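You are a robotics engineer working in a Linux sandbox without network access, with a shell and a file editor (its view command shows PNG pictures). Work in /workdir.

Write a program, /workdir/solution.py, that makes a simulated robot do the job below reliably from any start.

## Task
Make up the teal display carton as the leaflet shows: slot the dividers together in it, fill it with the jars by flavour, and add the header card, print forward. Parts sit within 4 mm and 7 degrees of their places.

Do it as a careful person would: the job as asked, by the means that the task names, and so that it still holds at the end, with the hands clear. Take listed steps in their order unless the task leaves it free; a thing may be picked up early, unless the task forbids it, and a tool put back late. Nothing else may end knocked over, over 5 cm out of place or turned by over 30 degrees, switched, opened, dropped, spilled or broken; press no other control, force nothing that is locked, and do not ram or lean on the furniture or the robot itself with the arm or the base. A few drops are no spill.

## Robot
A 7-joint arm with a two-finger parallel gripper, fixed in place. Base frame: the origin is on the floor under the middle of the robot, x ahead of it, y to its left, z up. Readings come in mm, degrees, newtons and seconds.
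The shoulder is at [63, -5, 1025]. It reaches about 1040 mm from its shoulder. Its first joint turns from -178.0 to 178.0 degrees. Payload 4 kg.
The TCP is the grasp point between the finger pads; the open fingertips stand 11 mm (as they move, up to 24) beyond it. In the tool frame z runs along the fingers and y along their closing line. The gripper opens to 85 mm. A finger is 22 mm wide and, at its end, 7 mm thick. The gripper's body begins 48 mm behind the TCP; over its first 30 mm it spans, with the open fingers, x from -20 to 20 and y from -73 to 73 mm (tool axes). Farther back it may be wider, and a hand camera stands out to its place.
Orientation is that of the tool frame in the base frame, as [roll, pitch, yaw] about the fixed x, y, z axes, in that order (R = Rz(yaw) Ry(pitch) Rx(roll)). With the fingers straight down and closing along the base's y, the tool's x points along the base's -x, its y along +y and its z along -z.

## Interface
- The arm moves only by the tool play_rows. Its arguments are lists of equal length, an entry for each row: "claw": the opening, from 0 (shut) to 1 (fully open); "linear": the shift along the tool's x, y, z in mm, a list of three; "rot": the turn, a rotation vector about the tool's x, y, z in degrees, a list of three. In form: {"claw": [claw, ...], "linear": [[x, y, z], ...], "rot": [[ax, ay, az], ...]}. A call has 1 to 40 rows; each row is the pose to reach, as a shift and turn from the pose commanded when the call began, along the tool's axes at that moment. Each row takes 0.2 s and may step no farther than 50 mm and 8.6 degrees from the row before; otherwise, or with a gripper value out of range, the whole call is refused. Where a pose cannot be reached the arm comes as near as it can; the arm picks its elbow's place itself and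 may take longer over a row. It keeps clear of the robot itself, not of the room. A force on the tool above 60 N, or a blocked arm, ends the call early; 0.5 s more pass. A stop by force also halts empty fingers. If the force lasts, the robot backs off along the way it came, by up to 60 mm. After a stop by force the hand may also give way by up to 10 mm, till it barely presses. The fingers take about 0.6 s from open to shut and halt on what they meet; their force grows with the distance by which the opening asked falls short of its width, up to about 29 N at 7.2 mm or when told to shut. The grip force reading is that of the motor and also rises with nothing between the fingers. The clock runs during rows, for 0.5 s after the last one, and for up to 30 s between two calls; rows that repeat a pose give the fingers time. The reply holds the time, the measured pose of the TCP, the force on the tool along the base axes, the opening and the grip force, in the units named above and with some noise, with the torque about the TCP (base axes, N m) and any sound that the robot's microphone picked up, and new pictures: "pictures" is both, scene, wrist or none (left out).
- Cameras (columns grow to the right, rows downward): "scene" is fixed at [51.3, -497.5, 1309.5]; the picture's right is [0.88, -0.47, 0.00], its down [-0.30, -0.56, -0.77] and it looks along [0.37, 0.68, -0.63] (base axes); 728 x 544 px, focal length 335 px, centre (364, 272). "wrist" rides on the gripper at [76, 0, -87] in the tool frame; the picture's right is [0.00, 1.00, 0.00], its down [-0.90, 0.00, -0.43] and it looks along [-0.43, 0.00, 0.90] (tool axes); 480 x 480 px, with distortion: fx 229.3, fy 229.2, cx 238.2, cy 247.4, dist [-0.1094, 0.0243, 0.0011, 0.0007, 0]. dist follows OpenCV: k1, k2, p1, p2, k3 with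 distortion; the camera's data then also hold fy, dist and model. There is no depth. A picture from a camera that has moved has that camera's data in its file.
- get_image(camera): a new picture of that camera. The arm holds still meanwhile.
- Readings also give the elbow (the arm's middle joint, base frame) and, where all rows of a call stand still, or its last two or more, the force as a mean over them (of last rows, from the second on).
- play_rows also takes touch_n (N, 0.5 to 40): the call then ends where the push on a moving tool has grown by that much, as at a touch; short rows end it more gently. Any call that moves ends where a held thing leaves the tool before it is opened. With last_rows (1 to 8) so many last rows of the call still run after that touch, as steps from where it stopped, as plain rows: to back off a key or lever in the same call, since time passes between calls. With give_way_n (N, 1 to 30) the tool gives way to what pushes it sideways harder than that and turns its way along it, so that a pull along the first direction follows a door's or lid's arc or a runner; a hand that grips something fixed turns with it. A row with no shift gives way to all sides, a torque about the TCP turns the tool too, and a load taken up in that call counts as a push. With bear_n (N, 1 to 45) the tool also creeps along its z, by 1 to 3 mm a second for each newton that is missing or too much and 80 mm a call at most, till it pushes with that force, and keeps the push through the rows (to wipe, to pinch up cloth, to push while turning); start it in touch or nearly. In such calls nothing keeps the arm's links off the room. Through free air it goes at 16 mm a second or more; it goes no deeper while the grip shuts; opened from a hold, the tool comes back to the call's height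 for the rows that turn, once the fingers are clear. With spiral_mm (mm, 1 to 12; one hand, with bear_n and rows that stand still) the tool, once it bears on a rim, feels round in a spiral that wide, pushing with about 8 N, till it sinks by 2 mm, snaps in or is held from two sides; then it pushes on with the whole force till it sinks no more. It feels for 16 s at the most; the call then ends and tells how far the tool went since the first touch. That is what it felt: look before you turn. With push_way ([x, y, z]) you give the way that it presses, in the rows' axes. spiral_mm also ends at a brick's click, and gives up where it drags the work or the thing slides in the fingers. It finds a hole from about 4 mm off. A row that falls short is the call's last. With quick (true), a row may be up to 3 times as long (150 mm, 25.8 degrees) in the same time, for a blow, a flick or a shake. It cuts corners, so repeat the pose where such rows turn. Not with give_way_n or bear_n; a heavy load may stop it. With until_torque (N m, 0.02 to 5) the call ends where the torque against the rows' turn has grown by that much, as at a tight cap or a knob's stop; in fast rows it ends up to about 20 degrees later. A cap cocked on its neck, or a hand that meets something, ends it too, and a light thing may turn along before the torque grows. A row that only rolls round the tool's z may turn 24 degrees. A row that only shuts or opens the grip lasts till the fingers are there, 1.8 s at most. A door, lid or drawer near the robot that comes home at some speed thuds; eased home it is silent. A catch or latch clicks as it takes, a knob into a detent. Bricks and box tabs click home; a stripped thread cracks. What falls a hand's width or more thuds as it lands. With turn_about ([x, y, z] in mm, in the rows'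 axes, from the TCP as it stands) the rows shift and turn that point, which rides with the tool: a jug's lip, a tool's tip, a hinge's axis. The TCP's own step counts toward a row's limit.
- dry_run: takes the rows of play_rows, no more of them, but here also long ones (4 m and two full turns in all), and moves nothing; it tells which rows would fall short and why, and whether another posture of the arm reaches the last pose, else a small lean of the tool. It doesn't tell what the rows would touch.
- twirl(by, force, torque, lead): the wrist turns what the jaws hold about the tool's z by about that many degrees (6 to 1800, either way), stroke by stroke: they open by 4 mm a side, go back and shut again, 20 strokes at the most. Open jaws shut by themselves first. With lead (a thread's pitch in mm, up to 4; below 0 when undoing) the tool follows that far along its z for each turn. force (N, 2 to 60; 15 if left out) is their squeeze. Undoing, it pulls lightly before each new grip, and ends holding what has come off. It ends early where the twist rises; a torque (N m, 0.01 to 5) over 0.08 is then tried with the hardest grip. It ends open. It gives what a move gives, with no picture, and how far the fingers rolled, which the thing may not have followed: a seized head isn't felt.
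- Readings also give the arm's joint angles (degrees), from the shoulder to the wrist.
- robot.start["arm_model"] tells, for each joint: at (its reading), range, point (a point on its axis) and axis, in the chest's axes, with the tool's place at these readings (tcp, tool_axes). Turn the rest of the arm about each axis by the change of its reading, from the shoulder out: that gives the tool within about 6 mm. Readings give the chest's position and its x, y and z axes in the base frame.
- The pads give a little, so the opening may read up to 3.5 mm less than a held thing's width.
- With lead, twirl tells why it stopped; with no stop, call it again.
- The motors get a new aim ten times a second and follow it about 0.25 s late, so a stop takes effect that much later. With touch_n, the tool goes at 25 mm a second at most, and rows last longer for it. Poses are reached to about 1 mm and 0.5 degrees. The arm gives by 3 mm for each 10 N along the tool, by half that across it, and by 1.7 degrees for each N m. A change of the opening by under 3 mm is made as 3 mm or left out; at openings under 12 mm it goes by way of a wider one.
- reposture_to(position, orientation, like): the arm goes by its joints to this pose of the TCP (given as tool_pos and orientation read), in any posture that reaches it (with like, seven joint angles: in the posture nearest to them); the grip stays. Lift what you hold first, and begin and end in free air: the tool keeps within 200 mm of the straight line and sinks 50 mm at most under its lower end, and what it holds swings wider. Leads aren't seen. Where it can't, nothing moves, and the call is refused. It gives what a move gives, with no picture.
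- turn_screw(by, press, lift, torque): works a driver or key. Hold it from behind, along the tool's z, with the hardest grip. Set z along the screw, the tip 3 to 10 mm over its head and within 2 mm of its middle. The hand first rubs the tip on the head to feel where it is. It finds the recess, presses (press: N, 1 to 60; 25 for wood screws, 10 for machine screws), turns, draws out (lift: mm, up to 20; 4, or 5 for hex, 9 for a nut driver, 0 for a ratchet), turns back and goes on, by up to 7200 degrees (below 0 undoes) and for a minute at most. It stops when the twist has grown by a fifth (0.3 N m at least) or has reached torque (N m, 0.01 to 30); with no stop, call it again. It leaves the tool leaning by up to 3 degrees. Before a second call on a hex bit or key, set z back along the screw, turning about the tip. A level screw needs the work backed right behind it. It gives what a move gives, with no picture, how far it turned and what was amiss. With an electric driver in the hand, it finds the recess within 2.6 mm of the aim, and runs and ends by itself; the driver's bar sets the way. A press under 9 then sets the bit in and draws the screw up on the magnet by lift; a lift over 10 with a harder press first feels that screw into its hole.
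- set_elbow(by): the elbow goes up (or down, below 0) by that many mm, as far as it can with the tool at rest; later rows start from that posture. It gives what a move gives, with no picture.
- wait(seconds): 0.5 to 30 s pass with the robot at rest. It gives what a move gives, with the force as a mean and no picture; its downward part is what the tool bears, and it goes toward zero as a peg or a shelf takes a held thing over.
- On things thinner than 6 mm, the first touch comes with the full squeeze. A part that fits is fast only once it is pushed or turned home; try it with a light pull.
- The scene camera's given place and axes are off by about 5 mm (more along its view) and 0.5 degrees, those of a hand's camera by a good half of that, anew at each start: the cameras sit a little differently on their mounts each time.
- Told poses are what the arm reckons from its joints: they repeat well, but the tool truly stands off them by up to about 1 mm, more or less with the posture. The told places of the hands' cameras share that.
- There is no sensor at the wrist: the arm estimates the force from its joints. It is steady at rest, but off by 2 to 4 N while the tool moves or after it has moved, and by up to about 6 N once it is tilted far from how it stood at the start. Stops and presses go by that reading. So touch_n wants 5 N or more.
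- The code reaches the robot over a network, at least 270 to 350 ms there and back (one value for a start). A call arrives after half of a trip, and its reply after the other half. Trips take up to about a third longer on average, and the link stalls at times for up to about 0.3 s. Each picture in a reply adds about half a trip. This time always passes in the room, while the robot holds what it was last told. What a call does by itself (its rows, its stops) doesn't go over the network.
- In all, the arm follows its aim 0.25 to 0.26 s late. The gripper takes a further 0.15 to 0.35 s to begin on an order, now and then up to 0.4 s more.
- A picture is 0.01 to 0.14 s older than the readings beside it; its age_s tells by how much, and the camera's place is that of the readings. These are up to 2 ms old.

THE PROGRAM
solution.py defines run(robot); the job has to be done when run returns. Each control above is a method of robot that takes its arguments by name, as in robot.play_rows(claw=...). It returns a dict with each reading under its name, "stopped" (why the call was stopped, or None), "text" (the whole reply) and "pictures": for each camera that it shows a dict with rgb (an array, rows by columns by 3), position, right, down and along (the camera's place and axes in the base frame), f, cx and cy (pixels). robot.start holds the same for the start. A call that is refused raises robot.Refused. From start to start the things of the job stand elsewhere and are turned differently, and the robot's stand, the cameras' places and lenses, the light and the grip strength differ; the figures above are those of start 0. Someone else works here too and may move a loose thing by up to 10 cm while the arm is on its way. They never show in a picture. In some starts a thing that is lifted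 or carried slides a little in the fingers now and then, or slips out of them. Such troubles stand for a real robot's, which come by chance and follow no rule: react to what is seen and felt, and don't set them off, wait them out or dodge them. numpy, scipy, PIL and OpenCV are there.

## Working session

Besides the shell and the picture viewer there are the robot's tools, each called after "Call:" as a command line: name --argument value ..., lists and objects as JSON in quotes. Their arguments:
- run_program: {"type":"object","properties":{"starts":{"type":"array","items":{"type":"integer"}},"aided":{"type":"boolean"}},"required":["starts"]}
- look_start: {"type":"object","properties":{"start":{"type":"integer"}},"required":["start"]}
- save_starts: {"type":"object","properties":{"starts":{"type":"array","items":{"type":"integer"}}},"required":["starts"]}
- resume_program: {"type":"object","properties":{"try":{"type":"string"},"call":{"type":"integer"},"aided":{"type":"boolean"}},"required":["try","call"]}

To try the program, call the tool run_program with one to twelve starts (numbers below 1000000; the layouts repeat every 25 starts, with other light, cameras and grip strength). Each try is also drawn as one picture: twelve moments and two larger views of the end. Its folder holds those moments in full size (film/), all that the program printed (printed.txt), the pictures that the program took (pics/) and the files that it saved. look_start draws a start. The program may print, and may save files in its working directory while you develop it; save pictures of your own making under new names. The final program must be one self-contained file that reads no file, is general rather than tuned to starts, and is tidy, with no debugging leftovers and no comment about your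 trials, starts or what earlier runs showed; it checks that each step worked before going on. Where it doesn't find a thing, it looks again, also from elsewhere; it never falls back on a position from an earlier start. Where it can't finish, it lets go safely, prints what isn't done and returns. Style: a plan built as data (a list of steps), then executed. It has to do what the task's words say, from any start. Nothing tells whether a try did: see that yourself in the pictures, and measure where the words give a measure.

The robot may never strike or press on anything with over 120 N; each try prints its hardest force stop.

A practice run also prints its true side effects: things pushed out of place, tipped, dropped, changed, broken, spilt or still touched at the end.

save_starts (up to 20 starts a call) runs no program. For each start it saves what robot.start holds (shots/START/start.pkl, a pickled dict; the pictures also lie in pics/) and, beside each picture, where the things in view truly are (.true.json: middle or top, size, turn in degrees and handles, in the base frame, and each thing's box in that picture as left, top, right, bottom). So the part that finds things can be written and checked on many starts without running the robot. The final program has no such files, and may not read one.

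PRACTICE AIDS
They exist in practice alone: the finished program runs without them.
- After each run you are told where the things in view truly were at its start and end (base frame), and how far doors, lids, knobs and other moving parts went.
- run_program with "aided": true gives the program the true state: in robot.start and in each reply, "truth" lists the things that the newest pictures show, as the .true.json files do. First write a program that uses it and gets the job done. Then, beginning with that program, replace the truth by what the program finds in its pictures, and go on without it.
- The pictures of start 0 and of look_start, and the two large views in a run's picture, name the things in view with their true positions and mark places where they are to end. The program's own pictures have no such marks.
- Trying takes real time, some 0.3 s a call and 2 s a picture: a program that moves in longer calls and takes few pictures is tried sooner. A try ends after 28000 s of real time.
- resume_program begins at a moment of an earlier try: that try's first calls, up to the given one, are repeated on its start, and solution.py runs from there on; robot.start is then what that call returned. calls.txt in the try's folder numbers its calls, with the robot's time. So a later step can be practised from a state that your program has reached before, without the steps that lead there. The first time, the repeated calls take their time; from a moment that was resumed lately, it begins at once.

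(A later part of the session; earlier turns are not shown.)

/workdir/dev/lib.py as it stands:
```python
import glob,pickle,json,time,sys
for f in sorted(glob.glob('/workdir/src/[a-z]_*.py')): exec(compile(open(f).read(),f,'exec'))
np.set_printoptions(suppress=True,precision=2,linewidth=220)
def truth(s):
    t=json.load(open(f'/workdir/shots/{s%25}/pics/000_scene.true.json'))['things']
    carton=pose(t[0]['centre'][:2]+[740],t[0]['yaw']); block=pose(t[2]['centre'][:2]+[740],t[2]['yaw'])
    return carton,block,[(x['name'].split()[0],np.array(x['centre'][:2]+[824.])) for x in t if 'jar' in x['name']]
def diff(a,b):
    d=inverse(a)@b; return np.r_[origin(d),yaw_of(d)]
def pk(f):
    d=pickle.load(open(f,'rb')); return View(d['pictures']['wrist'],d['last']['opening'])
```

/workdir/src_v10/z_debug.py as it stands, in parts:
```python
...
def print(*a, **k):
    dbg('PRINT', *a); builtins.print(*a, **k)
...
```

Call:
run_program --starts '[736,731,739,737]'

```text
start 736: the program ran to its end; ended at 821 s after 187 calls; force stops 0; side effects: none; picture: runs/057_start736/film.png
truly, at the start (base frame, mm): display carton middle [609.0, -184.0, 767.0], turned -138.0 degrees; brown divider strip middle [734.0, 3.0, 771.0], turned -144.0 degrees; white divider strip middle [782.0, -64.0, 771.0], turned -144.0 degrees; brown divider strip middle [758.0, -30.0, 771.0], turned -144.0 degrees; white divider strip middle [806.0, -97.0, 771.0], turned -144.0 degrees; header card middle [829.0, -129.0, 821.0], turned -144.0 degrees; orange trial jar middle [759.0, 116.0, 782.0], turned -62.0 degrees; orange trial jar middle [488.0, -42.0, 782.0], turned -50.0 degrees; orange trial jar middle [456.0, -329.0, 782.0], turned -43.0 degrees; lemon trial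 jar middle [526.0, 37.0, 782.0], turned -32.0 degrees; lemon trial jar middle [394.0, -281.0, 782.0], turned -67.0 degrees; lemon trial jar middle [535.0, -393.0, 782.0], turned 2.0 degrees; guava trial jar middle [637.0, 43.0, 782.0], turned -22.0 degrees; guava trial jar middle [350.0, -96.0, 782.0], turned -156.0 degrees; guava trial jar middle [306.0, -231.0, 782.0], turned 169.0 degrees; drink mix display leaflet middle [857.0, -337.0, 873.0], turned -141.0 degrees
truly, at the end (base frame, mm): display carton middle [610.0, -180.0, 767.0], turned -139.0 degrees; brown divider strip middle [626.0, -199.0, 769.0], turned -139.0 degrees; white divider strip middle [629.0, -159.0, 769.0], turned 131.0 degrees; brown divider strip middle [589.0, -156.0, 769.0], turned -139.0 degrees; white divider strip middle [586.0, -196.0, 769.0], turned 131.0 degrees; header card middle [666.0, -245.0, 819.0], turned -139.0 degrees; orange trial jar middle [688.0, -183.0, 786.0], turned -91.0 degrees; orange trial jar middle [613.0, -97.0, 786.0], turned -111.0 degrees; orange trial jar middle [651.0, -140.0, 786.0], turned -44.0 degrees; lemon trial jar middle [607.0, -177.0, 786.0], turned 4.0 degrees; lemon trial jar middle [570.0, -134.0, 786.0], turned 28.0 degrees; lemon trial jar middle [645.0, -219.0, 786.0], turned 45.0 degrees; guava trial jar middle [601.0, -257.0, 786.0], turned -18.0 degrees; guava trial jar middle [527.0, -171.0, 786.0], turned 130.0 degrees; guava trial jar middle [565.0, -215.0, 786.0], turned 125.0 degrees; drink mix display leaflet middle [857.0, -337.0, 873.0], turned -141.0 degrees
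The display is made up.

start 731: the program ran to its end; ended at 966 s after 221 calls; force stops 0; side effects: none; picture: runs/057_start731/film.png
truly, at the start (base frame, mm): display carton middle [607.0, -184.0, 767.0], turned 56.0 degrees; brown divider strip middle [700.0, 26.0, 771.0], turned -107.0 degrees; white divider strip middle [779.0, 3.0, 771.0], turned -107.0 degrees; brown divider strip middle [740.0, 14.0, 771.0], turned -107.0 degrees; white divider strip middle [818.0, -9.0, 771.0], turned -107.0 degrees; header card middle [856.0, -20.0, 821.0], turned -107.0 degrees; orange trial jar middle [707.0, 184.0, 782.0], turned 41.0 degrees; orange trial jar middle [466.0, -27.0, 782.0], turned -58.0 degrees; orange trial jar middle [422.0, -274.0, 782.0], turned 173.0 degrees; lemon trial jar middle [514.0, 38.0, 782.0], turned -142.0 degrees; lemon trial jar middle [295.0, -220.0, 782.0], turned 66.0 degrees; lemon trial jar middle [504.0, -349.0, 782.0], turned -147.0 degrees; guava trial jar middle [592.0, 104.0, 782.0], turned 103.0 degrees; guava trial jar middle [437.0, -119.0, 782.0], turned -57.0 degrees; guava trial jar middle [336.0, -153.0, 782.0], turned -35.0 degrees
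truly, at the end (base frame, mm): display carton middle [599.0, -184.0, 767.0], turned 55.0 degrees; brown divider strip middle [579.0, -171.0, 769.0], turned -125.0 degrees; white divider strip middle [586.0, -210.0, 769.0], turned 144.0 degrees; brown divider strip middle [626.0, -203.0, 769.0], turned -125.0 degrees; white divider strip middle [619.0, -164.0, 769.0], turned 145.0 degrees; header card middle [529.0, -135.0, 819.0], turned 55.0 degrees; orange trial jar middle [523.0, -200.0, 786.0], turned -29.0 degrees; orange trial jar middle [615.0, -264.0, 786.0], turned -147.0 degrees; orange trial jar middle [570.0, -234.0, 786.0], turned -118.0 degrees; lemon trial jar middle [602.0, -186.0, 786.0], turned -175.0 degrees; lemon trial jar middle [648.0, -219.0, 786.0], turned -155.0 degrees; lemon trial jar middle [555.0, -153.0, 786.0], turned -90.0 degrees; guava trial jar middle [588.0, -107.0, 786.0], turned 110.0 degrees; guava trial jar middle [634.0, -139.0, 786.0], turned -97.0 degrees; guava trial jar middle [680.0, -173.0, 786.0], turned -86.0 degrees; drink mix display leaflet middle [859.0, -259.0, 873.0], turned -138.0 degrees
Could not slot in the front brown divider: the brown card did not go in
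Could not put the lemon jar in the middle row: the lemon jar is not where it was
The display is made up.

start 739: the program ran to its end; ended at 826 s after 189 calls; force stops 0; side effects: none; picture: runs/057_start739/film.png
truly, at the start (base frame, mm): display carton middle [618.0, -184.0, 767.0], turned -47.0 degrees; brown divider strip middle [749.0, 38.0, 771.0], turned -150.0 degrees; white divider strip middle [790.0, -33.0, 771.0], turned -150.0 degrees; brown divider strip middle [769.0, 3.0, 771.0], turned -150.0 degrees; white divider strip middle [811.0, -68.0, 771.0], turned -150.0 degrees; header card middle [830.0, -102.0, 821.0], turned -150.0 degrees; orange trial jar middle [682.0, 114.0, 782.0], turned 126.0 degrees; orange trial jar middle [469.0, -30.0, 782.0], turned -37.0 degrees; orange trial jar middle [520.0, -303.0, 782.0], turned -48.0 degrees; lemon trial jar middle [556.0, 3.0, 782.0], turned -46.0 degrees; lemon trial jar middle [387.0, -223.0, 782.0], turned -10.0 degrees; lemon trial jar middle [471.0, -354.0, 782.0], turned 127.0 degrees; guava trial jar middle [625.0, 44.0, 782.0], turned -56.0 degrees; guava trial jar middle [458.0, -121.0, 782.0], turned -45.0 degrees; guava trial jar middle [371.0, -130.0, 782.0], turned 135.0 degrees; drink mix display leaflet middle [796.0, -426.0, 873.0], turned -138.0 degrees
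truly, at the end (base frame, mm): display carton middle [609.0, -177.0, 767.0], turned -48.0 degrees; brown divider strip middle [627.0, -160.0, 769.0], turned 132.0 degrees; white divider strip middle [587.0, -158.0, 769.0], turned -138.0 degrees; brown divider strip middle [584.0, -198.0, 769.0], turned 132.0 degrees; white divider strip middle [625.0, -200.0, 769.0], turned -138.0 degrees; header card middle [673.0, -121.0, 819.0], turned -49.0 degrees; orange trial jar middle [611.0, -99.0, 786.0], turned 105.0 degrees; orange trial jar middle [526.0, -175.0, 786.0], turned -86.0 degrees; orange trial jar middle [568.0, -137.0, 786.0], turned -14.0 degrees; lemon trial jar middle [606.0, -180.0, 786.0], turned -89.0 degrees; lemon trial jar middle [563.0, -217.0, 786.0], turned 87.0 degrees; lemon trial jar middle [650.0, -142.0, 786.0], turned 116.0 degrees; guava trial jar middle [687.0, -184.0, 786.0], turned -75.0 degrees; guava trial jar middle [646.0, -223.0, 786.0], turned 32.0 degrees; guava trial jar middle [602.0, -261.0, 786.0], turned 71.0 degrees; drink mix display leaflet middle [796.0, -426.0, 873.0], turned -138.0 degrees
The display is made up.

start 737: the program ran to its end; ended at 855 s after 198 calls; force stops 0; side effects: none; picture: runs/057_start737/film.png
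truly, at the start (base frame, mm): display carton middle [607.0, -102.0, 767.0], turned -47.0 degrees; brown divider strip middle [715.0, 89.0, 771.0], turned -109.0 degrees; white divider strip middle [793.0, 63.0, 771.0], turned -109.0 degrees; brown divider strip middle [754.0, 76.0, 771.0], turned -109.0 degrees; white divider strip middle [832.0, 49.0, 771.0], turned -109.0 degrees; header card middle [869.0, 37.0, 821.0], turned -109.0 degrees; orange trial jar middle [695.0, 257.0, 782.0], turned 149.0 degrees; orange trial jar middle [498.0, 6.0, 782.0], turned -50.0 degrees; orange trial jar middle [507.0, -217.0, 782.0], turned 179.0 degrees; lemon trial jar middle [549.0, 65.0, 782.0], turned -52.0 degrees; lemon trial jar middle [416.0, -163.0, 782.0], turned -60.0 degrees; lemon trial jar middle [565.0, -387.0, 782.0], turned 155.0 degrees; guava trial jar middle [592.0, 133.0, 782.0], turned -62.0 degrees; guava trial jar middle [438.0, -58.0, 782.0], turned -83.0 degrees; guava trial jar middle [355.0, -108.0, 782.0], turned 76.0 degrees; slotted block middle [796.0, 62.0, 751.0], turned -109.0 degrees
truly, at the end (base frame, mm): display carton middle [598.0, -99.0, 767.0], turned -44.0 degrees; brown divider strip middle [615.0, -81.0, 769.0], turned 136.0 degrees; white divider strip middle [575.0, -82.0, 769.0], turned -134.0 degrees; brown divider strip middle [575.0, -122.0, 769.0], turned 135.0 degrees; white divider strip middle [615.0, -122.0, 769.0], turned -134.0 degrees; header card middle [658.0, -38.0, 819.0], turned -44.0 degrees; orange trial jar middle [592.0, -22.0, 786.0], turned 130.0 degrees; orange trial jar middle [513.0, -103.0, 786.0], turned -79.0 degrees; orange trial jar middle [553.0, -63.0, 786.0], turned -97.0 degrees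; lemon trial jar middle [595.0, -102.0, 786.0], turned -101.0 degrees; lemon trial jar middle [556.0, -143.0, 786.0], turned 31.0 degrees; lemon trial jar middle [635.0, -62.0, 786.0], turned -172.0 degrees; guava trial jar middle [676.0, -102.0, 786.0], turned -79.0 degrees; guava trial jar middle [636.0, -143.0, 786.0], turned -142.0 degrees; guava trial jar middle [596.0, -184.0, 786.0], turned -173.0 degrees; drink mix display leaflet middle [849.0, -254.0, 873.0], turned -137.0 degrees
The display is made up.
```

```bash
cd /workdir && ls runs/056_start731 && ls runs/056_start731/pics | head -5 && sed -n 1,60p runs/056_start731/calls.txt | cut -c1-260; cat dev/replay.py | head -60; cat dev/tally.py
```

```text
calls.txt
film
film.png
pics
printed.txt
solution.py
000_scene.json
000_scene.png
000_wrist.json
000_wrist.png
001_wrist.json
1 0.2 s get_image
2 0.7 s get_image
3 8.6 s reposture_to
4 11.7 s play_rows
5 16.6 s play_rows
6 19.1 s play_rows
7 22.7 s play_rows
8 26.2 s play_rows
9 28.2 s play_rows
10 32.2 s reposture_to
11 36.0 s play_rows
12 43.6 s play_rows
13 46.8 s play_rows
14 49.8 s play_rows
15 57.8 s play_rows
16 63.7 s play_rows
17 68.0 s play_rows
18 69.6 s play_rows
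19 71.4 s play_rows
20 75.8 s play_rows
21 82.1 s play_rows
22 83.5 s play_rows
23 92.7 s play_rows
24 101.5 s play_rows
25 103.9 s play_rows
26 105.9 s play_rows
27 108.3 s play_rows
28 112.1 s play_rows
29 121.1 s play_rows
30 123.3 s play_rows
31 124.7 s play_rows
32 129.1 s play_rows
33 132.0 s play_rows
34 135.0 s play_rows
35 141.0 s play_rows
36 142.4 s play_rows
37 151.5 s play_rows
38 160.3 s play_rows
39 162.9 s play_rows
40 172.1 s play_rows
41 180.9 s play_rows
42 189.7 s play_rows
43 198.5 s play_rows
44 203.5 s play_rows
45 206.7 s play_rows
46 208.7 s play_rows
47 211.7 s play_rows
48 215.5 s play_rows
49 220.5 s play_rows
50 224.4 s play_rows
51 226.0 s play_rows
52 227.8 s play_rows
53 232.4 s play_rows
54 238.5 s play_rows
55 239.9 s play_rows
56 249.1 s play_rows
57 257.9 s play_rows
58 260.5 s play_rows
59 262.5 s play_rows
60 264.9 s play_rows
from lib import *
import lib, rec
class Done(BaseException): pass
class Replay:
    class Refused(Exception): pass
    def __init__(s,run,stop=10**9):
        s.R=rec.load(run); s.start=rec.dec(s.R[0][2]); s.n=0; s.stop=stop
    def __getattr__(s,name):
        def call(**kw):
            if s.n>=s.stop or s.n+1>=len(s.R): raise Done
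            s.n+=1
            if s.R[s.n][0]!=name: print('DIVERGED at',s.n,name,s.R[s.n][0]); raise Done
            return rec.dec(s.R[s.n][2])
        return call
def upto(run,n,own=True,log=False):
    """the Packer of the run's own program, just before call n+1"""
    d=(glob.glob(f'/workdir/runs/{run}') or glob.glob(f'/workdir/runs/{run}*'))[0]
    import types
    m=types.ModuleType('sol'); sys.modules['sol']=m
    exec(compile(open(d+'/solution.py' if own else '/workdir/solution.py').read(),'sol','exec'),m.__dict__)
    box=[]; old=m.Packer.__init__
    def init(s,r): box.append(s); old(s,r)
    m.Packer.__init__=init
    if log: m._LOG[0]=sys.stdout
    try: m.run(Replay(run,n))
    except Done: pass
    return box[0]
def overlay(view,solids,box=None,sc=3,pts=()):
    x0,y0,x1,y1=box or (0,0,view.rgb.shape[1],view.rgb.shape[0])
    im=cv2.resize(view.rgb[y0:y1,x0:x1,::-1].astype(np.uint8),None,fx=sc,fy=sc,interpolation=cv2.INTER_CUBIC)
    def dot(P,c):
        for p in (view.project(P)-(x0,y0)+0.5)*sc-0.5:
            if 0<=p[0]<im.shape[1]-1 and 0<=p[1]<im.shape[0]-1: im[int(round(p[1])),int(round(p[0]))]=c
    for s in solids:
        w,d,h=s.size
        P=np.vstack([heading(np.arange(0,360,2.))*w/2+Z*z for z in (0,h)]) if s.rounding else box_points((-w/2,-d/2,0),(w/2,d/2,h),0.7)
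        dot(apply(s.frame,P),(255,0,255))
    for P in pts: dot(P,(0,255,255))
    return im
def save(*ims,cols=9):
    h=max(t.shape[0] for t in ims); w=max(t.shape[1] for t in ims); cols=min(cols,len(ims)); M=np.zeros((h*-(-len(ims)//cols),w*cols,3),np.uint8)
    for k,t in enumerate(ims): M[k//cols*h:k//cols*h+t.shape[0],k%cols*w:k%cols*w+t.shape[1]]=t
    cv2.imwrite('/workdir/dev/m.png',M)
import glob,re,os
n=0;rows=[]
for d in sorted(glob.glob('/workdir/runs/*')):
    p=d+'/printed.txt'
    if not os.path.exists(p): continue
    log=open(d+'/log.txt').read() if os.path.exists(d+'/log.txt') else ''
    t=open(p).read()
    if 'INJECT' in log or int(os.path.basename(d)[:3])<12 or not ('made up' in t or 'Not done' in t): continue
    n+=1
    s=re.findall(r'the (\w+) (card|jar) has slipped',t)
    ok='made up' in t
    if any(k=='card' for _,k in s) or not ok:
        rows.append(os.path.basename(d)+' '+','.join(a for a,k in s)+(' OK' if ok else ' FAIL '+re.findall(r'Could not .*?: (.*)',t)[-1][:60]))
print(n);print('\n'.join(rows))
```

```bash
cd /workdir && python3 - <<'E'
import glob,re,os,collections
S=collections.OrderedDict()
for d in sorted(glob.glob('runs/*')):
    p=d+'/printed.txt'
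    if not os.path.exists(p): continue
    k=os.path.basename(d)[:3]
    if int(k)<20: continue
    log=open(d+'/log.txt').read() if os.path.exists(d+'/log.txt') else ''
    t=open(p).read()
    s=S.setdefault(k,collections.Counter())
    s['n']+=1; s['inj']+='INJECT' in log; s['dev']+=bool(log); s['ok']+='made up' in t
    for kind in ('brown','white','header'):
        s[kind]+=len(re.findall(f'the {kind} card (did not go in|sits askew)',t))
for k,s in S.items(): print(k,dict(s))
E
grep -n -A28 "===== slot in the front brown" runs/057_start731/log.txt | cut -c1-170 | head -70
```

```text
020 {'n': 4, 'inj': 0, 'dev': 4, 'ok': 0, 'brown': 0, 'white': 0, 'header': 0}
021 {'n': 2, 'inj': 0, 'dev': 2, 'ok': 0, 'brown': 0, 'white': 0, 'header': 0}
022 {'n': 2, 'inj': 0, 'dev': 2, 'ok': 0, 'brown': 0, 'white': 0, 'header': 0}
023 {'n': 4, 'inj': 0, 'dev': 4, 'ok': 0, 'brown': 0, 'white': 0, 'header': 0}
024 {'n': 4, 'inj': 0, 'dev': 4, 'ok': 0, 'brown': 0, 'white': 0, 'header': 0}
025 {'n': 3, 'inj': 0, 'dev': 3, 'ok': 0, 'brown': 3, 'white': 2, 'header': 1}
026 {'n': 4, 'inj': 0, 'dev': 4, 'ok': 0, 'brown': 0, 'white': 0, 'header': 0}
027 {'n': 12, 'inj': 0, 'dev': 12, 'ok': 12, 'brown': 2, 'white': 0, 'header': 2}
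028 {'n': 12, 'inj': 0, 'dev': 0, 'ok': 12, 'brown': 7, 'white': 1, 'header': 1}
029 {'n': 2, 'inj': 0, 'dev': 2, 'ok': 2, 'brown': 1, 'white': 0, 'header': 0}
030 {'n': 4, 'inj': 0, 'dev': 4, 'ok': 0, 'brown': 0, 'white': 0, 'header': 0}
031 {'n': 4, 'inj': 0, 'dev': 4, 'ok': 0, 'brown': 0, 'white': 0, 'header': 0}
032 {'n': 12, 'inj': 0, 'dev': 0, 'ok': 10, 'brown': 2, 'white': 0, 'header': 2}
033 {'n': 8, 'inj': 0, 'dev': 8, 'ok': 5, 'brown': 1, 'white': 0, 'header': 1}
036 {'n': 12, 'inj': 0, 'dev': 12, 'ok': 11, 'brown': 4, 'white': 5, 'header': 1}
037 {'n': 12, 'inj': 0, 'dev': 12, 'ok': 8, 'brown': 14, 'white': 10, 'header': 2}
038 {'n': 1, 'inj': 0, 'dev': 0, 'ok': 0, 'brown': 0, 'white': 0, 'header': 0}
039 {'n': 6, 'inj': 6, 'dev': 6, 'ok': 1, 'brown': 34, 'white': 1, 'header': 3}
040 {'n': 5, 'inj': 5, 'dev': 5, 'ok': 4, 'brown': 3, 'white': 0, 'header': 7}
041 {'n': 5, 'inj': 5, 'dev': 5, 'ok': 4, 'brown': 5, 'white': 0, 'header': 2}
042 {'n': 8, 'inj': 0, 'dev': 8, 'ok': 5, 'brown': 2, 'white': 0, 'header': 0}
043 {'n': 12, 'inj': 0, 'dev': 12, 'ok': 10, 'brown': 3, 'white': 1, 'header': 3}
044 {'n': 6, 'inj': 6, 'dev': 6, 'ok': 6, 'brown': 2, 'white': 0, 'header': 0}
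045 {'n': 12, 'inj': 0, 'dev': 12, 'ok': 10, 'brown': 2, 'white': 1, 'header': 0}
046 {'n': 1, 'inj': 0, 'dev': 0, 'ok': 0, 'brown': 0, 'white': 0, 'header': 0}
047 {'n': 1, 'inj': 0, 'dev': 0, 'ok': 0, 'brown': 0, 'white': 0, 'header': 0}
048 {'n': 1, 'inj': 0, 'dev': 0, 'ok': 0, 'brown': 0, 'white': 0, 'header': 0}
049 {'n': 1, 'inj': 0, 'dev': 0, 'ok': 0, 'brown': 0, 'white': 0, 'header': 0}
050 {'n': 1, 'inj': 0, 'dev': 0, 'ok': 0, 'brown': 0, 'white': 0, 'header': 0}
051 {'n': 1, 'inj': 0, 'dev': 0, 'ok': 0, 'brown': 0, 'white': 0, 'header': 0}
052 {'n': 10, 'inj': 10, 'dev': 10, 'ok': 0, 'brown': 0, 'white': 0, 'header': 0}
053 {'n': 4, 'inj': 4, 'dev': 4, 'ok': 0, 'brown': 0, 'white': 0, 'header': 0}
054 {'n': 4, 'inj': 4, 'dev': 4, 'ok': 1, 'brown': 1, 'white': 0, 'header': 0}
055 {'n': 8, 'inj': 8, 'dev': 8, 'ok': 7, 'brown': 5, 'white': 0, 'header': 0}
056 {'n': 12, 'inj': 0, 'dev': 0, 'ok': 11, 'brown': 11, 'white': 0, 'header': 2}
057 {'n': 4, 'inj': 0, 'dev': 4, 'ok': 4, 'brown': 1, 'white': 0, 'header': 0}
107:===== slot in the front brown divider
108-  #34 play_ 14 P t157 [655 39.6 890.6] F [-0.9 -0.3 0.3] op 14.80 q [20 34 16 97 4 27 -29]  
109-      miss [-0.34 0.43 -1.13] [-0.13 0.02 -0.07]
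110-sight_block <778.0 2.4 738.6|-107.1 -0.0 0.0> moved <-0.7 -0.0 0.0|-0.1 -0.0 0.0> [0.84 1 1 1] [0 -0.02 0.03 0.17] [0.03 -0.09 -0.05 1.16]
111-grip brown <0.0 0.0 47.0|180.0 -0.0 0.0>
112-  #35 play_ 19 P t162 [738.6 14.1 832] F [0.6 0.7 1.1] op 14.80 q [-4 64 -19 41 17 77 65]  
113-      miss [-0.39 0.09 -0.64] [0.13 -0.1 -0.04]
114-sight_block <778.0 2.4 738.6|-107.0 -0.0 0.0> moved <-0.0 -0.1 0.0|0.1 -0.0 0.0> [0.88 0.9 0.9 0.86] [0.1 -0.09 -0 0.26] [0.24 0.03 -0.21 1.12]
115-  #36 play_ 13 T t166 [739 14.6 790.2] F [-1 0.6 1.2] op 14.80 q [-4 66 -18 44 18 72 64]  
116-      miss [0.34 -0.34 -1.45] [0.04 0 -0.11]
117-  #37 play_ 2  t168 [739 14.5 791.1] F [-1.3 0.8 1.4] op 2.90 q [-4 66 -18 44 18 72 64]  
118-      miss [0.18 -0.31 -0.26] [0.04 0 -0.09]
119-grasp brown card 2.90
120-  #38 play_ 5  t169 [738.6 13.7 823.6] F [0.2 0.9 -1] op 2.90 q [-4 64 -18 42 17 75 65]  
121-      miss [-0.64 -0.06 -0.04] [-0.3 0 -0.11]
122-  #39 play_ 19 P t174 [630.6 -203.7 870.4] F [-0.8 -1 1.1] op 2.90 q [-27 50 -16 64 13 68 67]  
123-      miss [-0.05 -0.4 -0.7] [-0.1 -0 0.01]
124-HELD brown <630.5 -203.9 848.9|-124.7 -0.0 0.1>
125-fit_carton [0.63 0.56 0 -0.49] [115] [118]
126-fit_carton [2.4 0.5 0 -0.55] [94] [121]
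127-fit_carton [-1.23 0.68 0 -0.6] [79] [114]
128-fit_carton [0.63 -6.43 0 -0.49] [116] [119]
129-fit_carton [0.63 7.55 0 -0.49] [115] [118]
130-fit_carton [0.63 0.55 0 -0.49] [115] [118]
131-sight_carton <603.3 -184.3 738.6|54.8 -0.0 0.0> moved <0.6 0.6 0.0|-0.5 -0.0 0.0> 0.97
132-  #40 play_ 24 T t180 [626.8 -200.7 839] F [0.4 0.9 1.9] op 2.90 q [-27 51 -16 67 14 63 66] stopped in row 24: the force on the tool changed by as much as was ask 
133-      miss [-0.13 -0.63 9.9] [0 -0 -0]
134-squared -0.10
135-  #41 play_ 3 P t181 [626.8 -200.1 848.1] F [1.5 -0.3 0.1] op 2.90 q [-27 51 -16 67 13 64 66]  
```

```bash
cd /workdir && cat src/d_arm.py src/b_things.py
```

```text
# ---------------------------------------------------------------------- arm

# The hand's frame is the tool's turned over: x to the camera's side, z to the wrist.
TURN_OVER = np.diag([1.0, -1.0, -1.0, 1.0])
FULL_OPEN = 85.0
FOLDED = 255.0      # the elbow lets the wrist come no nearer to the shoulder


class Setback(Exception):
    """A step did not work; it may be tried again after a fresh look at the bench."""


class Jam(Setback):
    """A part did not go in; it may be tried again at once."""


def fingertip(opening):
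    """How far the fingertips stand beyond the TCP."""
    return np.sqrt(57.15 ** 2 - (opening / 2 - 5) ** 2) - 32.7


def strokes(corners, spacing):
    """Points along the lines from corner to corner."""
    corners = np.asarray(corners, float)
    return np.vstack([np.linspace(a, b, 2 + int(np.linalg.norm(b - a) / spacing)) for a, b in zip(corners, corners[1:])])


def box_points(low, high, spacing):
    corners = list(itertools.product(*zip(low, high)))
    return np.vstack([strokes(pair, spacing) for pair in itertools.combinations(corners, 2)
                      if np.count_nonzero(np.subtract(*pair)) == 1])


@cache
def hand_points(opening):
    """The outline of the fingers, their linkage, the camera and the wrist in the hand's frame."""
    half, tip = opening / 2, fingertip(opening)
    swing = np.radians(33.6) - np.arcsin((half - 5) / 57.15)
    knuckle = (13.5, 38.6 + 31.8 * np.cos(swing), 83.6 - 31.8 * np.sin(swing))
    finger = strokes([(0, half, -tip), (11, half, -tip), (11, half + 7.5, -tip), (0, half + 7.5, -tip),
                      (11, half + 7.5, -tip), (11, half + 8, 32 - tip), (13.5, half + 13, 37 - tip),
                      (13.5, half + 24.5, 45 - tip), knuckle, (13.5, knuckle[1], 100)], 3)
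    parts = [finger * (sx, sy, 1) for sx in (-1, 1) for sy in (-1, 1)]
    parts += [box_points(low, high, 6) for low, high in (((58, -22, 78), (104, 22, 122)), ((30, -48, 130), (85, 48, 165)),
                                                         ((-65, -18, 72), (-35, 18, 130)), ((-20, -9, 48), (20, 9, 68)))]
    parts += [heading(np.arange(0, 360, 10)) * radius + Z * z
              for z, radius in ((68, 36), (85, 39), (105, 39), (135, 47), (170, 47), (220, 47), (265, 55), (310, 65))]
    return np.vstack(parts)


class Arm:
    """Moves the hand to poses in the base frame and keeps the latest readings."""

    def __init__(self, robot):
        self.robot = robot
        model = robot.start["arm_model"]
        joints = np.array(model["point"] + [model["tcp"]], float)
        self.shoulder = np.array(robot.start["chest position"]) + (*joints[0, :2], joints[1, 2])
        self.upper, self.fore, self.neck = (np.linalg.norm(joints[k + 2] - joints[k]) for k in (1, 3, 5))
        self.correction = np.eye(4)
        self.take(robot.start)
        self.aim, self.claw = self.hand, min(self.opening, FULL_OPEN)
        self.mount = inverse(self.hand) @ self.look().told

    def take(self, reply):
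        self.reply, self.opening, self.push = reply, reply["opening"], reply["wrist_force"][2]
        self.hand = pose(reply["tool_pos"])
        self.hand[:3, :3] = Rotation.from_euler("xyz", reply["orientation"], degrees=True).as_matrix()
        self.hand = self.hand @ TURN_OVER
        if "wrist" in reply.get("pictures", {}):
            self.view = View(reply["pictures"]["wrist"], self.opening, self.correction)

    def azimuth(self, place):
        return bearing(place - self.shoulder)

    def wrist(self, hand):
        """The wrist's middle, from the shoulder."""
        return apply(hand, Z * self.neck) - self.shoulder

    def spare_reach(self, hand):
        return self.upper + self.fore - 11 - np.linalg.norm(self.wrist(hand))

    def wrist_angles(self, hand):
        """How far the wrist is bent and rolled at a pose within reach, with the elbow up."""
        wrist = self.wrist(hand)
        span, out = max(np.linalg.norm(wrist), FOLDED), unit(wrist)
        along = (span ** 2 + self.upper ** 2 - self.fore ** 2) / (2 * span)
        elbow = out * along + unit(Z - out * out[2]) * np.sqrt(self.upper ** 2 - along ** 2)
        forearm = unit(wrist - elbow) @ hand[:3, :3]
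        return np.degrees(np.arccos(-forearm[2])), abs(bearing(forearm))

    def too_far(self, hand):
        return self.spare_reach(hand) < 0 or self.wrist_angles(hand)[0] > 114

    def strain(self, hand):
        """How awkward a pose is; infinite where it is out of reach."""
        if self.too_far(hand) or np.linalg.norm(self.wrist(hand)) < FOLDED:
            return np.inf
        spare, (bend, roll) = self.spare_reach(hand), self.wrist_angles(hand)
        if roll > 162:
            return np.inf
        return max(0, 30 - spare) / 10 + max(0, 30 - bend) / 4 + max(0, bend - 100) / 7 + (roll / 110) ** 4

    def within_reach(self, hand):
        """The pose, drawn toward the robot as far as is needed to reach it."""
        while self.too_far(hand) and np.linalg.norm(self.wrist(hand)[:2]) > 300:
            hand = pose(-2 * unit(self.wrist(hand) * (1, 1, 0))) @ hand
        return hand

    def viewpoint(self, target, yaw, slant, distance):
        """The pose that shows a target clear of the fingers, along a line of sight that slants toward yaw."""
        sight = unit(self.mount[:3, :3] @ (0, -0.25, 1))
        hand = pose(yaw=yaw, tilt=slant - np.degrees(np.arcsin(sight[0])))
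        return pose(target - apply(hand, origin(self.mount) + sight * distance)) @ hand

    def line(self, start, end, step=40.0, turn=7.5):
        """Poses from start to end, turning the way that keeps the last joint off its stop."""
        ends = []
        for hand in (start, end):
            yaw, tilt, lean = angles(hand)
            outward = self.azimuth(origin(hand))
            ends.append(np.array([*origin(hand), outward + wrap(yaw - outward), tilt, lean]))
        change = ends[1] - ends[0]
        count = int(np.ceil(max(np.linalg.norm(change[:3]) / step, np.linalg.norm(change[3:]) / turn) - 1e-6))
        return [pose(v[:3], *v[3:]) for v in np.linspace(*ends, count + 1)[1:]]

    def play(self, poses, look=False, **options):
        """Goes through the poses, one a row.  Tells whether it got to the last."""
        poses = list(poses) or [self.aim]
        poses += poses[-1:] * (2 if look else 0)
        for first in range(0, len(poses), 40):
            rows = poses[first:first + 40]
            steps = [TURN_OVER @ inverse(self.aim) @ hand @ TURN_OVER for hand in rows]
            if look and first + 40 >= len(poses):
                options["pictures"] = "wrist"
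            self.take(self.robot.play_rows(claw=[self.claw / FULL_OPEN] * len(rows),
                                           linear=[origin(step).tolist() for step in steps],
                                           rot=[turn_of(step).tolist() for step in steps], **options))
            miss = inverse(rows[-1]) @ self.hand
            dbg('      miss', origin(miss), turn_of(miss))  #dbg
            if self.reply["stopped"] or np.linalg.norm(origin(miss)) > 4 or np.linalg.norm(turn_of(miss)) > 2:
                self.aim = self.hand
                return False
            self.aim = rows[-1] @ twist(0.2 * origin(miss), 0.2 * turn_of(miss))
        return True

    def move(self, goal, step=40.0, turn=7.5, **options):
        return self.play(self.line(self.aim, goal, step, turn), **options)

    def feel(self, goal, force=8.0, **options):
        """A slow move that ends at a touch."""
        return self.move(goal, step=4.0, turn=2.0, touch_n=force, **options)

    def lower(self, goal, step=4.0, force=8.0):
        """Goes over a goal and slowly down to it, ending at a touch."""
        over = raised(goal, origin(self.aim)[2] - origin(goal)[2])
        return self.play(self.line(self.aim, over, 4.0, 2.0) + [over] + self.line(over, goal, step), touch_n=force)

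    def grip(self, opening, look=False):
        self.claw = opening
        self.play([self.aim] * 2, look)

    def look(self):
        self.view = View(self.robot.get_image(camera="wrist")["pictures"]["wrist"], self.opening, self.correction)
        return self.view

    def contorted(self):
        joints = self.reply["joint angles"]
        return abs(joints[2]) > 60 or joints[5] < 0

    def raise_elbow(self):
        """Brings the elbow back up where it has swung far to one side."""
        out, elbow = unit(self.wrist(self.hand)), np.array(self.reply["elbow"]) - self.shoulder
        swung, up = elbow - out * (elbow @ out), unit(Z - out * out[2])
        if unit(swung) @ up < 0.8 and abs(self.reply["joint angles"][6]) < 110:
            self.take(self.robot.set_elbow(by=float(np.linalg.norm(swung) * up[2] - swung[2])))

    def face(self, azimuth):
        """Takes the ready posture: elbow up, hand high and the last joint in mid range."""
        ready = pose(self.shoulder + heading(azimuth) * 400 + Z * 65, azimuth)
        turned = Rotation.from_matrix((ready @ TURN_OVER)[:3, :3]).as_euler("xyz", degrees=True)
        try:
            self.take(self.robot.reposture_to(position=origin(ready).tolist(), orientation=turned.tolist(),
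                                              like=[azimuth, 15, 0, 80, 0, 85, 0]))
            self.aim = ready if gap(ready, self.hand)[0] < 2 else self.hand
        except self.robot.Refused:
            self.move(ready)


# --------------------------------------------------------- things and plan

TABLE = 740.0                   # nominal height of the table top
CARTON = (186.0, 184.0, 54.0)
CARTON_FLOOR = 4.0
CELL = 57.0                     # pitch of the cells
GRID_Y = -4.0                   # middle of the cells in the carton
INSIDE = 84.0                   # half the width of the carton's inside
HEADER_Y = 86.0                 # the slot in the back wall
SLOT = 4.0                      # width of grooves and slots
BLOCK = (100.0, 200.0, 22.0)    # the slotted block that holds the cards
BLOCK_PITCH, BLOCK_FLOOR = 41.0, 6.0
JAR = (50.0, 50.0, 84.0)
LID_RADIUS = 24.0
CARDS = {"brown": (178.0, 3.0, 50.0), "white": (166.0, 3.0, 50.0), "header": (160.0, 3.0, 150.0)}
KIT = ("brown", "brown", "white", "white", "header")    # in the block, front to back
LID_HUES = {"orange": 38.0, "lemon": 57.0, "guava": 123.0}
HUE_RANGES = {"orange": (24, 52), "lemon": (45, 77), "guava": (85, 160)}


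def block_slot(index):
    return pose((0, (index - 2) * BLOCK_PITCH, BLOCK_FLOOR))


def leaning(seat, lean):
    """A card's frame in the block, leant about the middle of its slot."""
    middle = Z * (BLOCK[2] - BLOCK_FLOOR) / 2
    return seat @ pose(middle, lean=lean) @ pose(-middle)


def upright(seat):
    return leaning(seat, -angles(seat)[2])


@dataclass(eq=False)
class Part:
    """A card or a jar, with its frame in whatever holds it: the block, the carton, the hand or the table."""
    kind: str
    seat: np.ndarray

    @property
    def size(self):
        return CARDS.get(self.kind, JAR)

    @property
    def name(self):
        return f"{self.kind} {'card' if self.kind in CARDS else 'jar'}"

    @property
    def middle(self):
        return apply(self.seat, Z * self.size[2] / 2)

    def lies_along(self, seat):
        """Whether a card's lower edge lies along that of a seat."""
        return np.abs(apply(inverse(seat) @ self.seat, np.outer((-0.5, 0.5), X * self.size[0]))[:, 1:]).max() < 4

    def solid(self, holder=np.eye(4)):
        return Solid(holder @ self.seat, self.size, 0.0 if self.kind in CARDS else JAR[0] / 2)


@dataclass
class Step:
    """A line of the plan: what it says, the Packer's method that does it and the part as it ends in the carton."""
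    text: str
    action: str
    part: Part = None


def packed(kind, x, y, yaw=0.0):
    return Part(kind, pose((x, y, CARTON_FLOOR), yaw))


ROWS = {"back": GRID_Y + CELL, "middle": GRID_Y, "front": GRID_Y - CELL}
COLUMNS = {"orange": -CELL, "lemon": 0.0, "guava": CELL}
SPARE_SLOTS = [block_slot(0), block_slot(1)]
HEADER = packed("header", 0, HEADER_Y)

PLAN = [
    Step("find the carton", "measure_carton"),
    Step("find the cards and the jars", "survey"),
    Step("slot in the back brown divider", "add_card", packed("brown", 0, GRID_Y + CELL / 2)),
    Step("slot in the front brown divider", "add_card", packed("brown", 0, GRID_Y - CELL / 2)),
    Step("bring the header within reach", "draw_block"),
    Step("slot in the left white divider", "add_card", packed("white", -CELL / 2, GRID_Y, 90)),
    Step("set the header aside to make room for the hand", "set_header_aside"),
    Step("slot in the right white divider", "add_card", packed("white", CELL / 2, GRID_Y, 90)),
    *(Step(f"put the {flavour} jar in the {row} row", "add_jar", packed(flavour, x, y))
      for row, y in ROWS.items() for flavour, x in COLUMNS.items()),
    Step("check the jars", "check_display"),
    Step("bring the header's slot within reach", "draw_carton"),
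    Step("add the header card, print forward", "add_card", HEADER),
    Step("put the carton back", "return_carton"),
    Step("check the display", "check_display"),
]


@dataclass
class Bench:
    """Where the things were last seen."""
    carton: np.ndarray = None
    block: np.ndarray = None
    stock: list = field(default_factory=lambda: [Part(kind, block_slot(k)) for k, kind in enumerate(KIT)])
    jars: list = field(default_factory=list)        # standing on the table
    strays: list = field(default_factory=list)      # jars that have come to rest in any other way
    spots: list = field(default_factory=list)       # where the jars stood at first
    contents: list = field(default_factory=list)

    @property
    def table(self):
        return TABLE if self.carton is None else origin(self.carton)[2]

    def card(self, kind):
        """The foremost card of a kind in the block."""
        return min((card for card in self.stock if card.kind == kind), key=lambda card: origin(card.seat)[1])

    def empty_slots(self):
        return [slot for slot in map(block_slot, range(len(KIT)))
                if all(gap(slot, card.seat)[0] > BLOCK_PITCH / 2 for card in self.stock)]

    def missing(self):
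        """The flavours of the jars that are not accounted for."""
        kinds = [part.kind for part in self.contents + self.jars + self.strays]
        return [flavour for flavour in COLUMNS for _ in range(len(ROWS) - kinds.count(flavour))]

    def on_carton(self, jar):
        return Solid(self.carton, (*CARTON[:2], 300)).distance(jar.middle) < JAR[0] / 3

    def parts(self, without=None):
        groups = ((self.carton, self.contents), (self.block, self.stock), (np.eye(4), self.jars + self.strays))
        return [part.solid(holder) for holder, parts in groups if holder is not None
                for part in parts if part is not without]

    def walls(self):
        wide, deep, tall = CARTON
        side, back, front = wide / 2 - INSIDE, deep / 2 - GRID_Y - INSIDE, deep / 2 + GRID_Y - INSIDE
        return [Solid(self.carton @ pose((x, y, 0)), (*size, tall)) for x, y, size in (
            ((side - wide) / 2, 0, (side, deep)), ((wide - side) / 2, 0, (side, deep)),
            (0, (deep - back) / 2, (wide, back)), (0, (front - deep) / 2, (wide, front)))]

    def table_top(self):
        return Solid(pose(Z * (self.table - 50)), (3000, 3000, 50))

    def solids(self, without=None):
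        return (self.parts(without) + ([] if self.carton is None else self.walls())
                + ([] if self.block is None else [Solid(self.block, BLOCK)]))

    def free_spots(self, without=None):
        """The spots, those with the most room around them first."""
        return sorted(self.spots, key=lambda spot: -room_at(origin(spot) + Z * 20, self.solids(without)))
```

```bash
cd /workdir && sed -n 132,185p runs/057_start731/log.txt | grep -v "^fit_carton" | cut -c1-190
```

```text
  #40 play_ 24 T t180 [626.8 -200.7 839] F [0.4 0.9 1.9] op 2.90 q [-27 51 -16 67 14 63 66] stopped in row 24: the force on the tool changed by as much as was ask 
      miss [-0.13 -0.63 9.9] [0 -0 -0]
squared -0.10
  #41 play_ 3 P t181 [626.8 -200.1 848.1] F [1.5 -0.3 0.1] op 2.90 q [-27 51 -16 67 13 64 66]  
      miss [0.49 0.35 -0.9] [0 0.1 -0]
fit_card -0.46 -0.27 [15] [30]
sight_carton <603.3 -184.2 738.6|54.8 -0.0 0.0> moved <0.1 0.1 0.0|0.0 -0.0 0.0> 0.98
  #42 play_ 40 T t191 [638.5 -209.8 836.4] F [0.1 1.3 1.6] op 2.90 q [-25 54 -15 62 17 67 71]  
      miss [0.71 0.68 -0.95] [0.19 -0.12 0.13]
  #43 play_ 40 T t199 [641.2 -204 837.1] F [0.5 -0.8 0.5] op 2.90 q [-24 54 -15 62 17 67 71]  
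      miss [0.56 0.63 -0.26] [0.09 -0.12 0.13]
  #44 play_ 9 TP t202 [634.3 -196.7 837.7] F [0.6 -1 1.3] op 2.90 q [-23 53 -13 64 15 66 63]  
      miss [-0.53 -0.06 -0.73] [0.01 -0.12 -0.12]
fed 0.20
sight_carton <606.4 -180.0 738.6|55.4 -0.0 0.0> moved <1.7 -0.2 0.0|0.6 -0.0 0.0> 0.96
along 0.56
  #45 play_ 40 T t211 [634.9 -195 836.3] F [0.5 -0.8 0.8] op 2.90 q [-24 53 -14 64 15 66 64]  
      miss [0.37 -0.27 -0.51] [0.19 0.24 0.28]
  #46 play_ 40 T t220 [634.5 -195 836.1] F [1.8 -0.7 0.4] op 2.90 q [-24 52 -14 65 14 64 64]  
      miss [0.24 0.05 -0.09] [-0.2 -0.13 -0.02]
  #47 play_ 40 T t229 [634 -194.7 835.9] F [1.5 -0.5 2.2] op 2.90 q [-24 52 -14 65 14 64 64]  
      miss [0.3 0.63 0.35] [-0.2 0.09 -0.02]
  #48 play_ 40 T t238 [634.3 -196 835.3] F [0.2 -0.1 2.6] op 2.90 q [-25 53 -14 65 14 65 65]  
      miss [-0.47 -0.37 0.36] [0.2 0.12 -0.02]
  #49 play_ 21 T t242 [634 -196.3 832] F [-0.1 1.5 1.2] op 2.90 q [-26 53 -15 66 14 63 66]  
      miss [1.05 0.55 2] [0 0.1 -0.08]
fed 0.10
  #50 play_ 12 T t244 [634.2 -197.2 825.6] F [0.4 0.5 -0.1] op 2.90 q [-26 53 -15 66 14 63 66] stopped in row 4: the force on the tool changed by as much as was aske 
      miss [1.42 -0.12 40.1] [0.1 -0 -0.18]
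slot_in short brown 36.60
  #51 play_ 4 P t246 [633.6 -197.8 841] F [1.1 0.2 -0.4] op 2.90 q [-26 52 -15 66 13 64 66]  
      miss [-0.84 0.15 0.4] [-0.1 -0.2 0.1]
wedged 0.88 0.52 6.63
  #52 play_ 7  t248 [633.1 -197.3 904.6] F [-0.8 -0.3 -0.3] op 2.90 q [-26 48 -16 61 12 73 67]  
      miss [-0.54 0.82 -0.08] [0.02 -0.16 0.08]
```

```bash
cd /workdir && for s in 731 733 737 739 741; do echo $s; python3 - <<E
import re
L=[l.split() for l in open('runs/056_start$s/calls.txt')]
t=[float(l[1]) for l in L]
print(' '.join(f'{i+1}:{t[i]-t[i-1]:.1f}' for i in range(18,110)))
E
done; ls runs/056_start731/pics | wc -l; cat runs/056_start731/pics/020_wrist.json | head -c 600
```

```text
731
19:1.8 20:4.4 21:6.3 22:1.4 23:9.2 24:8.8 25:2.4 26:2.0 27:2.4 28:3.8 29:9.0 30:2.2 31:1.4 32:4.4 33:2.9 34:3.0 35:6.0 36:1.4 37:9.1 38:8.8 39:2.6 40:9.2 41:8.8 42:8.8 43:8.8 44:5.0 45:3.2 46:2.0 47:3.0 48:3.8 49:5.0 50:3.9 51:1.6 52:1.8 53:4.6 54:6.1 55:1.4 56:9.2 57:8.8 58:2.6 59:2.0 60:2.4 61:4.2 62:9.0 63:2.2 64:1.4 65:3.9 66:3.0 67:3.0 68:5.9 69:1.4 70:9.1 71:8.8 72:2.6 73:9.2 74:8.8 75:8.8 76:8.8 77:5.2 78:1.9 79:1.6 80:2.5 81:3.9 82:8.9 83:2.9 84:1.4 85:4.0 86:2.9 87:3.0 88:6.2 89:1.4 90:9.2 91:8.9 92:2.5 93:9.2 94:8.8 95:8.8 96:8.8 97:5.2 98:1.8 99:1.6 100:2.6 101:3.9 102:8.9 103:3.0 104:1.4 105:3.6 106:1.4 107:4.4 108:2.9 109:3.0 110:6.4
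733
19:6.6 20:1.4 21:9.3 22:8.9 23:2.7 24:2.1 25:2.5 26:4.3 27:9.1 28:2.6 29:1.5 30:4.5 31:3.1 32:3.1 33:6.1 34:1.6 35:9.2 36:8.9 37:2.7 38:9.3 39:8.8 40:8.9 41:8.9 42:5.0 43:3.3 44:2.1 45:3.1 46:3.6 47:5.1 48:3.8 49:1.9 50:1.8 51:7.4 52:6.1 53:1.5 54:9.3 55:8.9 56:2.7 57:9.2 58:8.9 59:8.9 60:8.8 61:5.1 62:3.3 63:1.9 64:3.1 65:3.7 66:5.0 67:3.9 68:1.8 69:2.1 70:4.9 71:6.5 72:1.5 73:5.5 74:3.1 75:3.3 76:2.5 77:3.1 78:2.9 79:4.9 80:4.4 81:1.7 82:2.1 83:4.1 84:6.6 85:1.5 86:9.0 87:9.0 88:1.7 89:9.1 90:8.8 91:8.9 92:9.2 93:5.2 94:1.5 95:2.1 96:1.9 97:2.0 98:4.5 99:4.4 100:2.7 101:11.6 102:5.7 103:3.9 104:1.6 105:1.9 106:5.1 107:6.6 108:1.4 109:5.5 110:3.1
737
19:1.6 20:1.8 21:6.1 22:6.4 23:1.4 24:9.3 25:8.9 26:2.4 27:9.3 28:8.8 29:8.9 30:8.9 31:5.0 32:3.3 33:1.9 34:3.0 35:2.8 36:5.1 37:3.9 38:1.6 39:1.9 40:6.0 41:6.0 42:1.5 43:9.1 44:8.9 45:2.7 46:9.2 47:8.8 48:8.9 49:8.9 50:5.0 51:1.9 52:1.7 53:2.6 54:4.3 55:9.0 56:1.5 57:4.3 58:1.5 59:3.7 60:1.4 61:4.4 62:3.0 63:3.0 64:6.1 65:1.4 66:9.3 67:8.8 68:2.6 69:2.1 70:2.4 71:4.1 72:9.0 73:2.6 74:1.4 75:4.0 76:3.0 77:3.0 78:6.1 79:1.5 80:9.2 81:8.9 82:2.7 83:9.1 84:8.9 85:8.8 86:8.8 87:5.1 88:3.2 89:1.9 90:3.0 91:3.8 92:5.0 93:3.8 94:1.6 95:3.4 96:1.6 97:1.9 98:4.4 99:5.0 100:3.8 101:1.7 102:1.8 103:4.9 104:6.4 105:1.4 106:5.4 107:3.0 108:3.2 109:2.1 110:3.0
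739
19:1.8 20:5.2 21:6.5 22:1.4 23:9.2 24:8.8 25:2.7 26:2.1 27:2.4 28:4.3 29:8.9 30:2.5 31:1.5 32:4.0 33:3.0 34:3.1 35:6.0 36:1.4 37:9.2 38:8.8 39:2.4 40:2.1 41:2.4 42:4.2 43:9.1 44:2.3 45:1.4 46:4.5 47:3.1 48:2.9 49:6.4 50:1.4 51:9.2 52:8.8 53:2.6 54:9.2 55:8.9 56:8.9 57:8.8 58:5.1 59:3.2 60:2.0 61:3.0 62:2.8 63:4.2 64:3.8 65:1.8 66:1.8 67:5.0 68:6.0 69:1.4 70:9.2 71:8.8 72:2.6 73:2.0 74:2.4 75:4.0 76:9.0 77:2.5 78:1.6 79:4.0 80:3.1 81:3.0 82:6.4 83:1.4 84:9.2 85:8.8 86:2.7 87:9.2 88:8.8 89:8.8 90:8.8 91:5.3 92:3.2 93:2.0 94:3.1 95:3.0 96:4.4 97:3.7 98:1.8 99:2.0 100:4.5 101:6.1 102:1.4 103:5.6 104:2.9 105:3.3 106:2.1 107:3.1 108:4.8 109:4.9 110:4.8
741
19:1.9 20:6.1 21:6.1 22:1.5 23:9.3 24:8.9 25:2.8 26:2.2 27:2.5 28:4.4 29:9.1 30:2.4 31:1.5 32:4.4 33:3.2 34:3.2 35:6.4 36:1.5 37:9.3 38:8.9 39:2.7 40:9.3 41:8.8 42:8.9 43:8.9 44:5.1 45:3.3 46:2.1 47:3.1 48:4.6 49:4.3 50:3.9 51:1.7 52:1.9 53:5.3 54:6.0 55:1.5 56:9.3 57:8.9 58:2.7 59:9.2 60:8.9 61:8.9 62:8.9 63:5.1 64:3.3 65:2.1 66:3.3 67:4.6 68:4.3 69:3.8 70:1.7 71:1.9 72:6.3 73:6.8 74:1.5 75:5.6 76:3.0 77:3.3 78:2.1 79:3.0 80:3.3 81:4.3 82:5.2 83:1.7 84:2.1 85:4.5 86:8.6 87:1.4 88:9.1 89:9.0 90:1.7 91:9.1 92:9.1 93:8.9 94:8.9 95:5.2 96:1.5 97:2.1 98:1.9 99:3.7 100:2.8 101:11.8 102:4.9 103:3.8 104:1.7 105:2.0 106:4.9 107:6.7 108:1.6 109:5.5 110:3.1
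240
{"position": [423.1, -142.9, 1180.3], "right": [-0.3665, -0.9305, 0.0011], "down": [-0.8642, 0.3408, 0.3701], "along": [-0.3447, 0.1346, -0.929], "f": 229.3, "cx": 238.2, "cy": 247.4, "fy": 229.2, "dist": [-0.1094, 0.0243, 0.0011, 0.0007, 0], "model": "radial", "age_s": 0.1}
```

```bash
cd /workdir && cat > dev/fedstat.py <<'E'
import glob,re,os,sys,numpy as np
rows=[]
for d in sorted(glob.glob('/workdir/runs/*')):
    k=os.path.basename(d)
    if k[:3] not in sys.argv[1].split(',') or not os.path.exists(d+'/log.txt'): continue
    log=open(d+'/log.txt').read()
    for sec in log.split('=====')[1:]:
        if sys.argv[2] not in sec.split('\n')[0]: continue
        for n,part in enumerate(re.findall(r'(.*?slot_in short \w+ [-\d.]+)',sec,re.S)):
            fed=[float(x) for x in re.findall(r'\nfed ([-\d.]+)',part)]
            al=re.findall(r'\nalong ([-\d.]+)',part)
            short=float(part.split()[-1])
            rows.append((k,n,fed,float(al[0]) if al else None,short))
print(len(rows),'tries')
ok=[r for r in rows if -1.6<r[4]<3]
print('ok',len(ok),'fed1',np.percentile([r[2][0] for r in ok],[0,10,50,90,100]).round(1),'fed2',np.percentile([r[2][1] for r in ok],[0,10,50,90,100]).round(1),'along',np.percentile([r[3] for r in ok],[0,10,50,90,100]).round(1))
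for r in rows:
    if r not in ok: print(r)
E
python3 dev/fedstat.py 042,043,044,045,055,057 brown
```

```text
106 tries
ok 90 fed1 [-4.1 -1.7 -0.4  0.8  2.1] fed2 [-2.1 -1.1  0.2  1.7  2.5] along [-3.6 -1.3 -0.2  0.8  1.4]
('042_start207', 0, [-1.3], 4.83, 49.4)
('042_start207', 1, [0.0], 6.09, 48.9)
('042_start620', 0, [0.4, 5.9], -3.91, 44.3)
('043_start620', 0, [-1.7], 4.14, 48.3)
('043_start702', 0, [1.4, 7.3], -0.12, 43.7)
('043_start706', 0, [1.3], 6.52, 48.6)
('044_start712', 0, [1.2], 4.72, 48.9)
('045_start703', 0, [-0.9, 5.3], -0.48, 43.8)
('045_start718', 0, [-2.0], 2.8, 49.3)
('055_start722', 0, [-1.8, 1.0], -0.89, 3.6)
('055_start722', 1, [-2.4, 0.6], 1.18, 6.4)
('055_start723', 0, [0.6, 4.8], 0.61, 43.7)
('055_start726', 0, [-1.5], 3.77, 48.8)
('055_start726', 0, [3.3], None, 52.5)
('055_start730', 0, [-0.5, 5.8], 1.41, 44.0)
('057_start731', 0, [0.2, 0.1], 0.56, 36.6)
```

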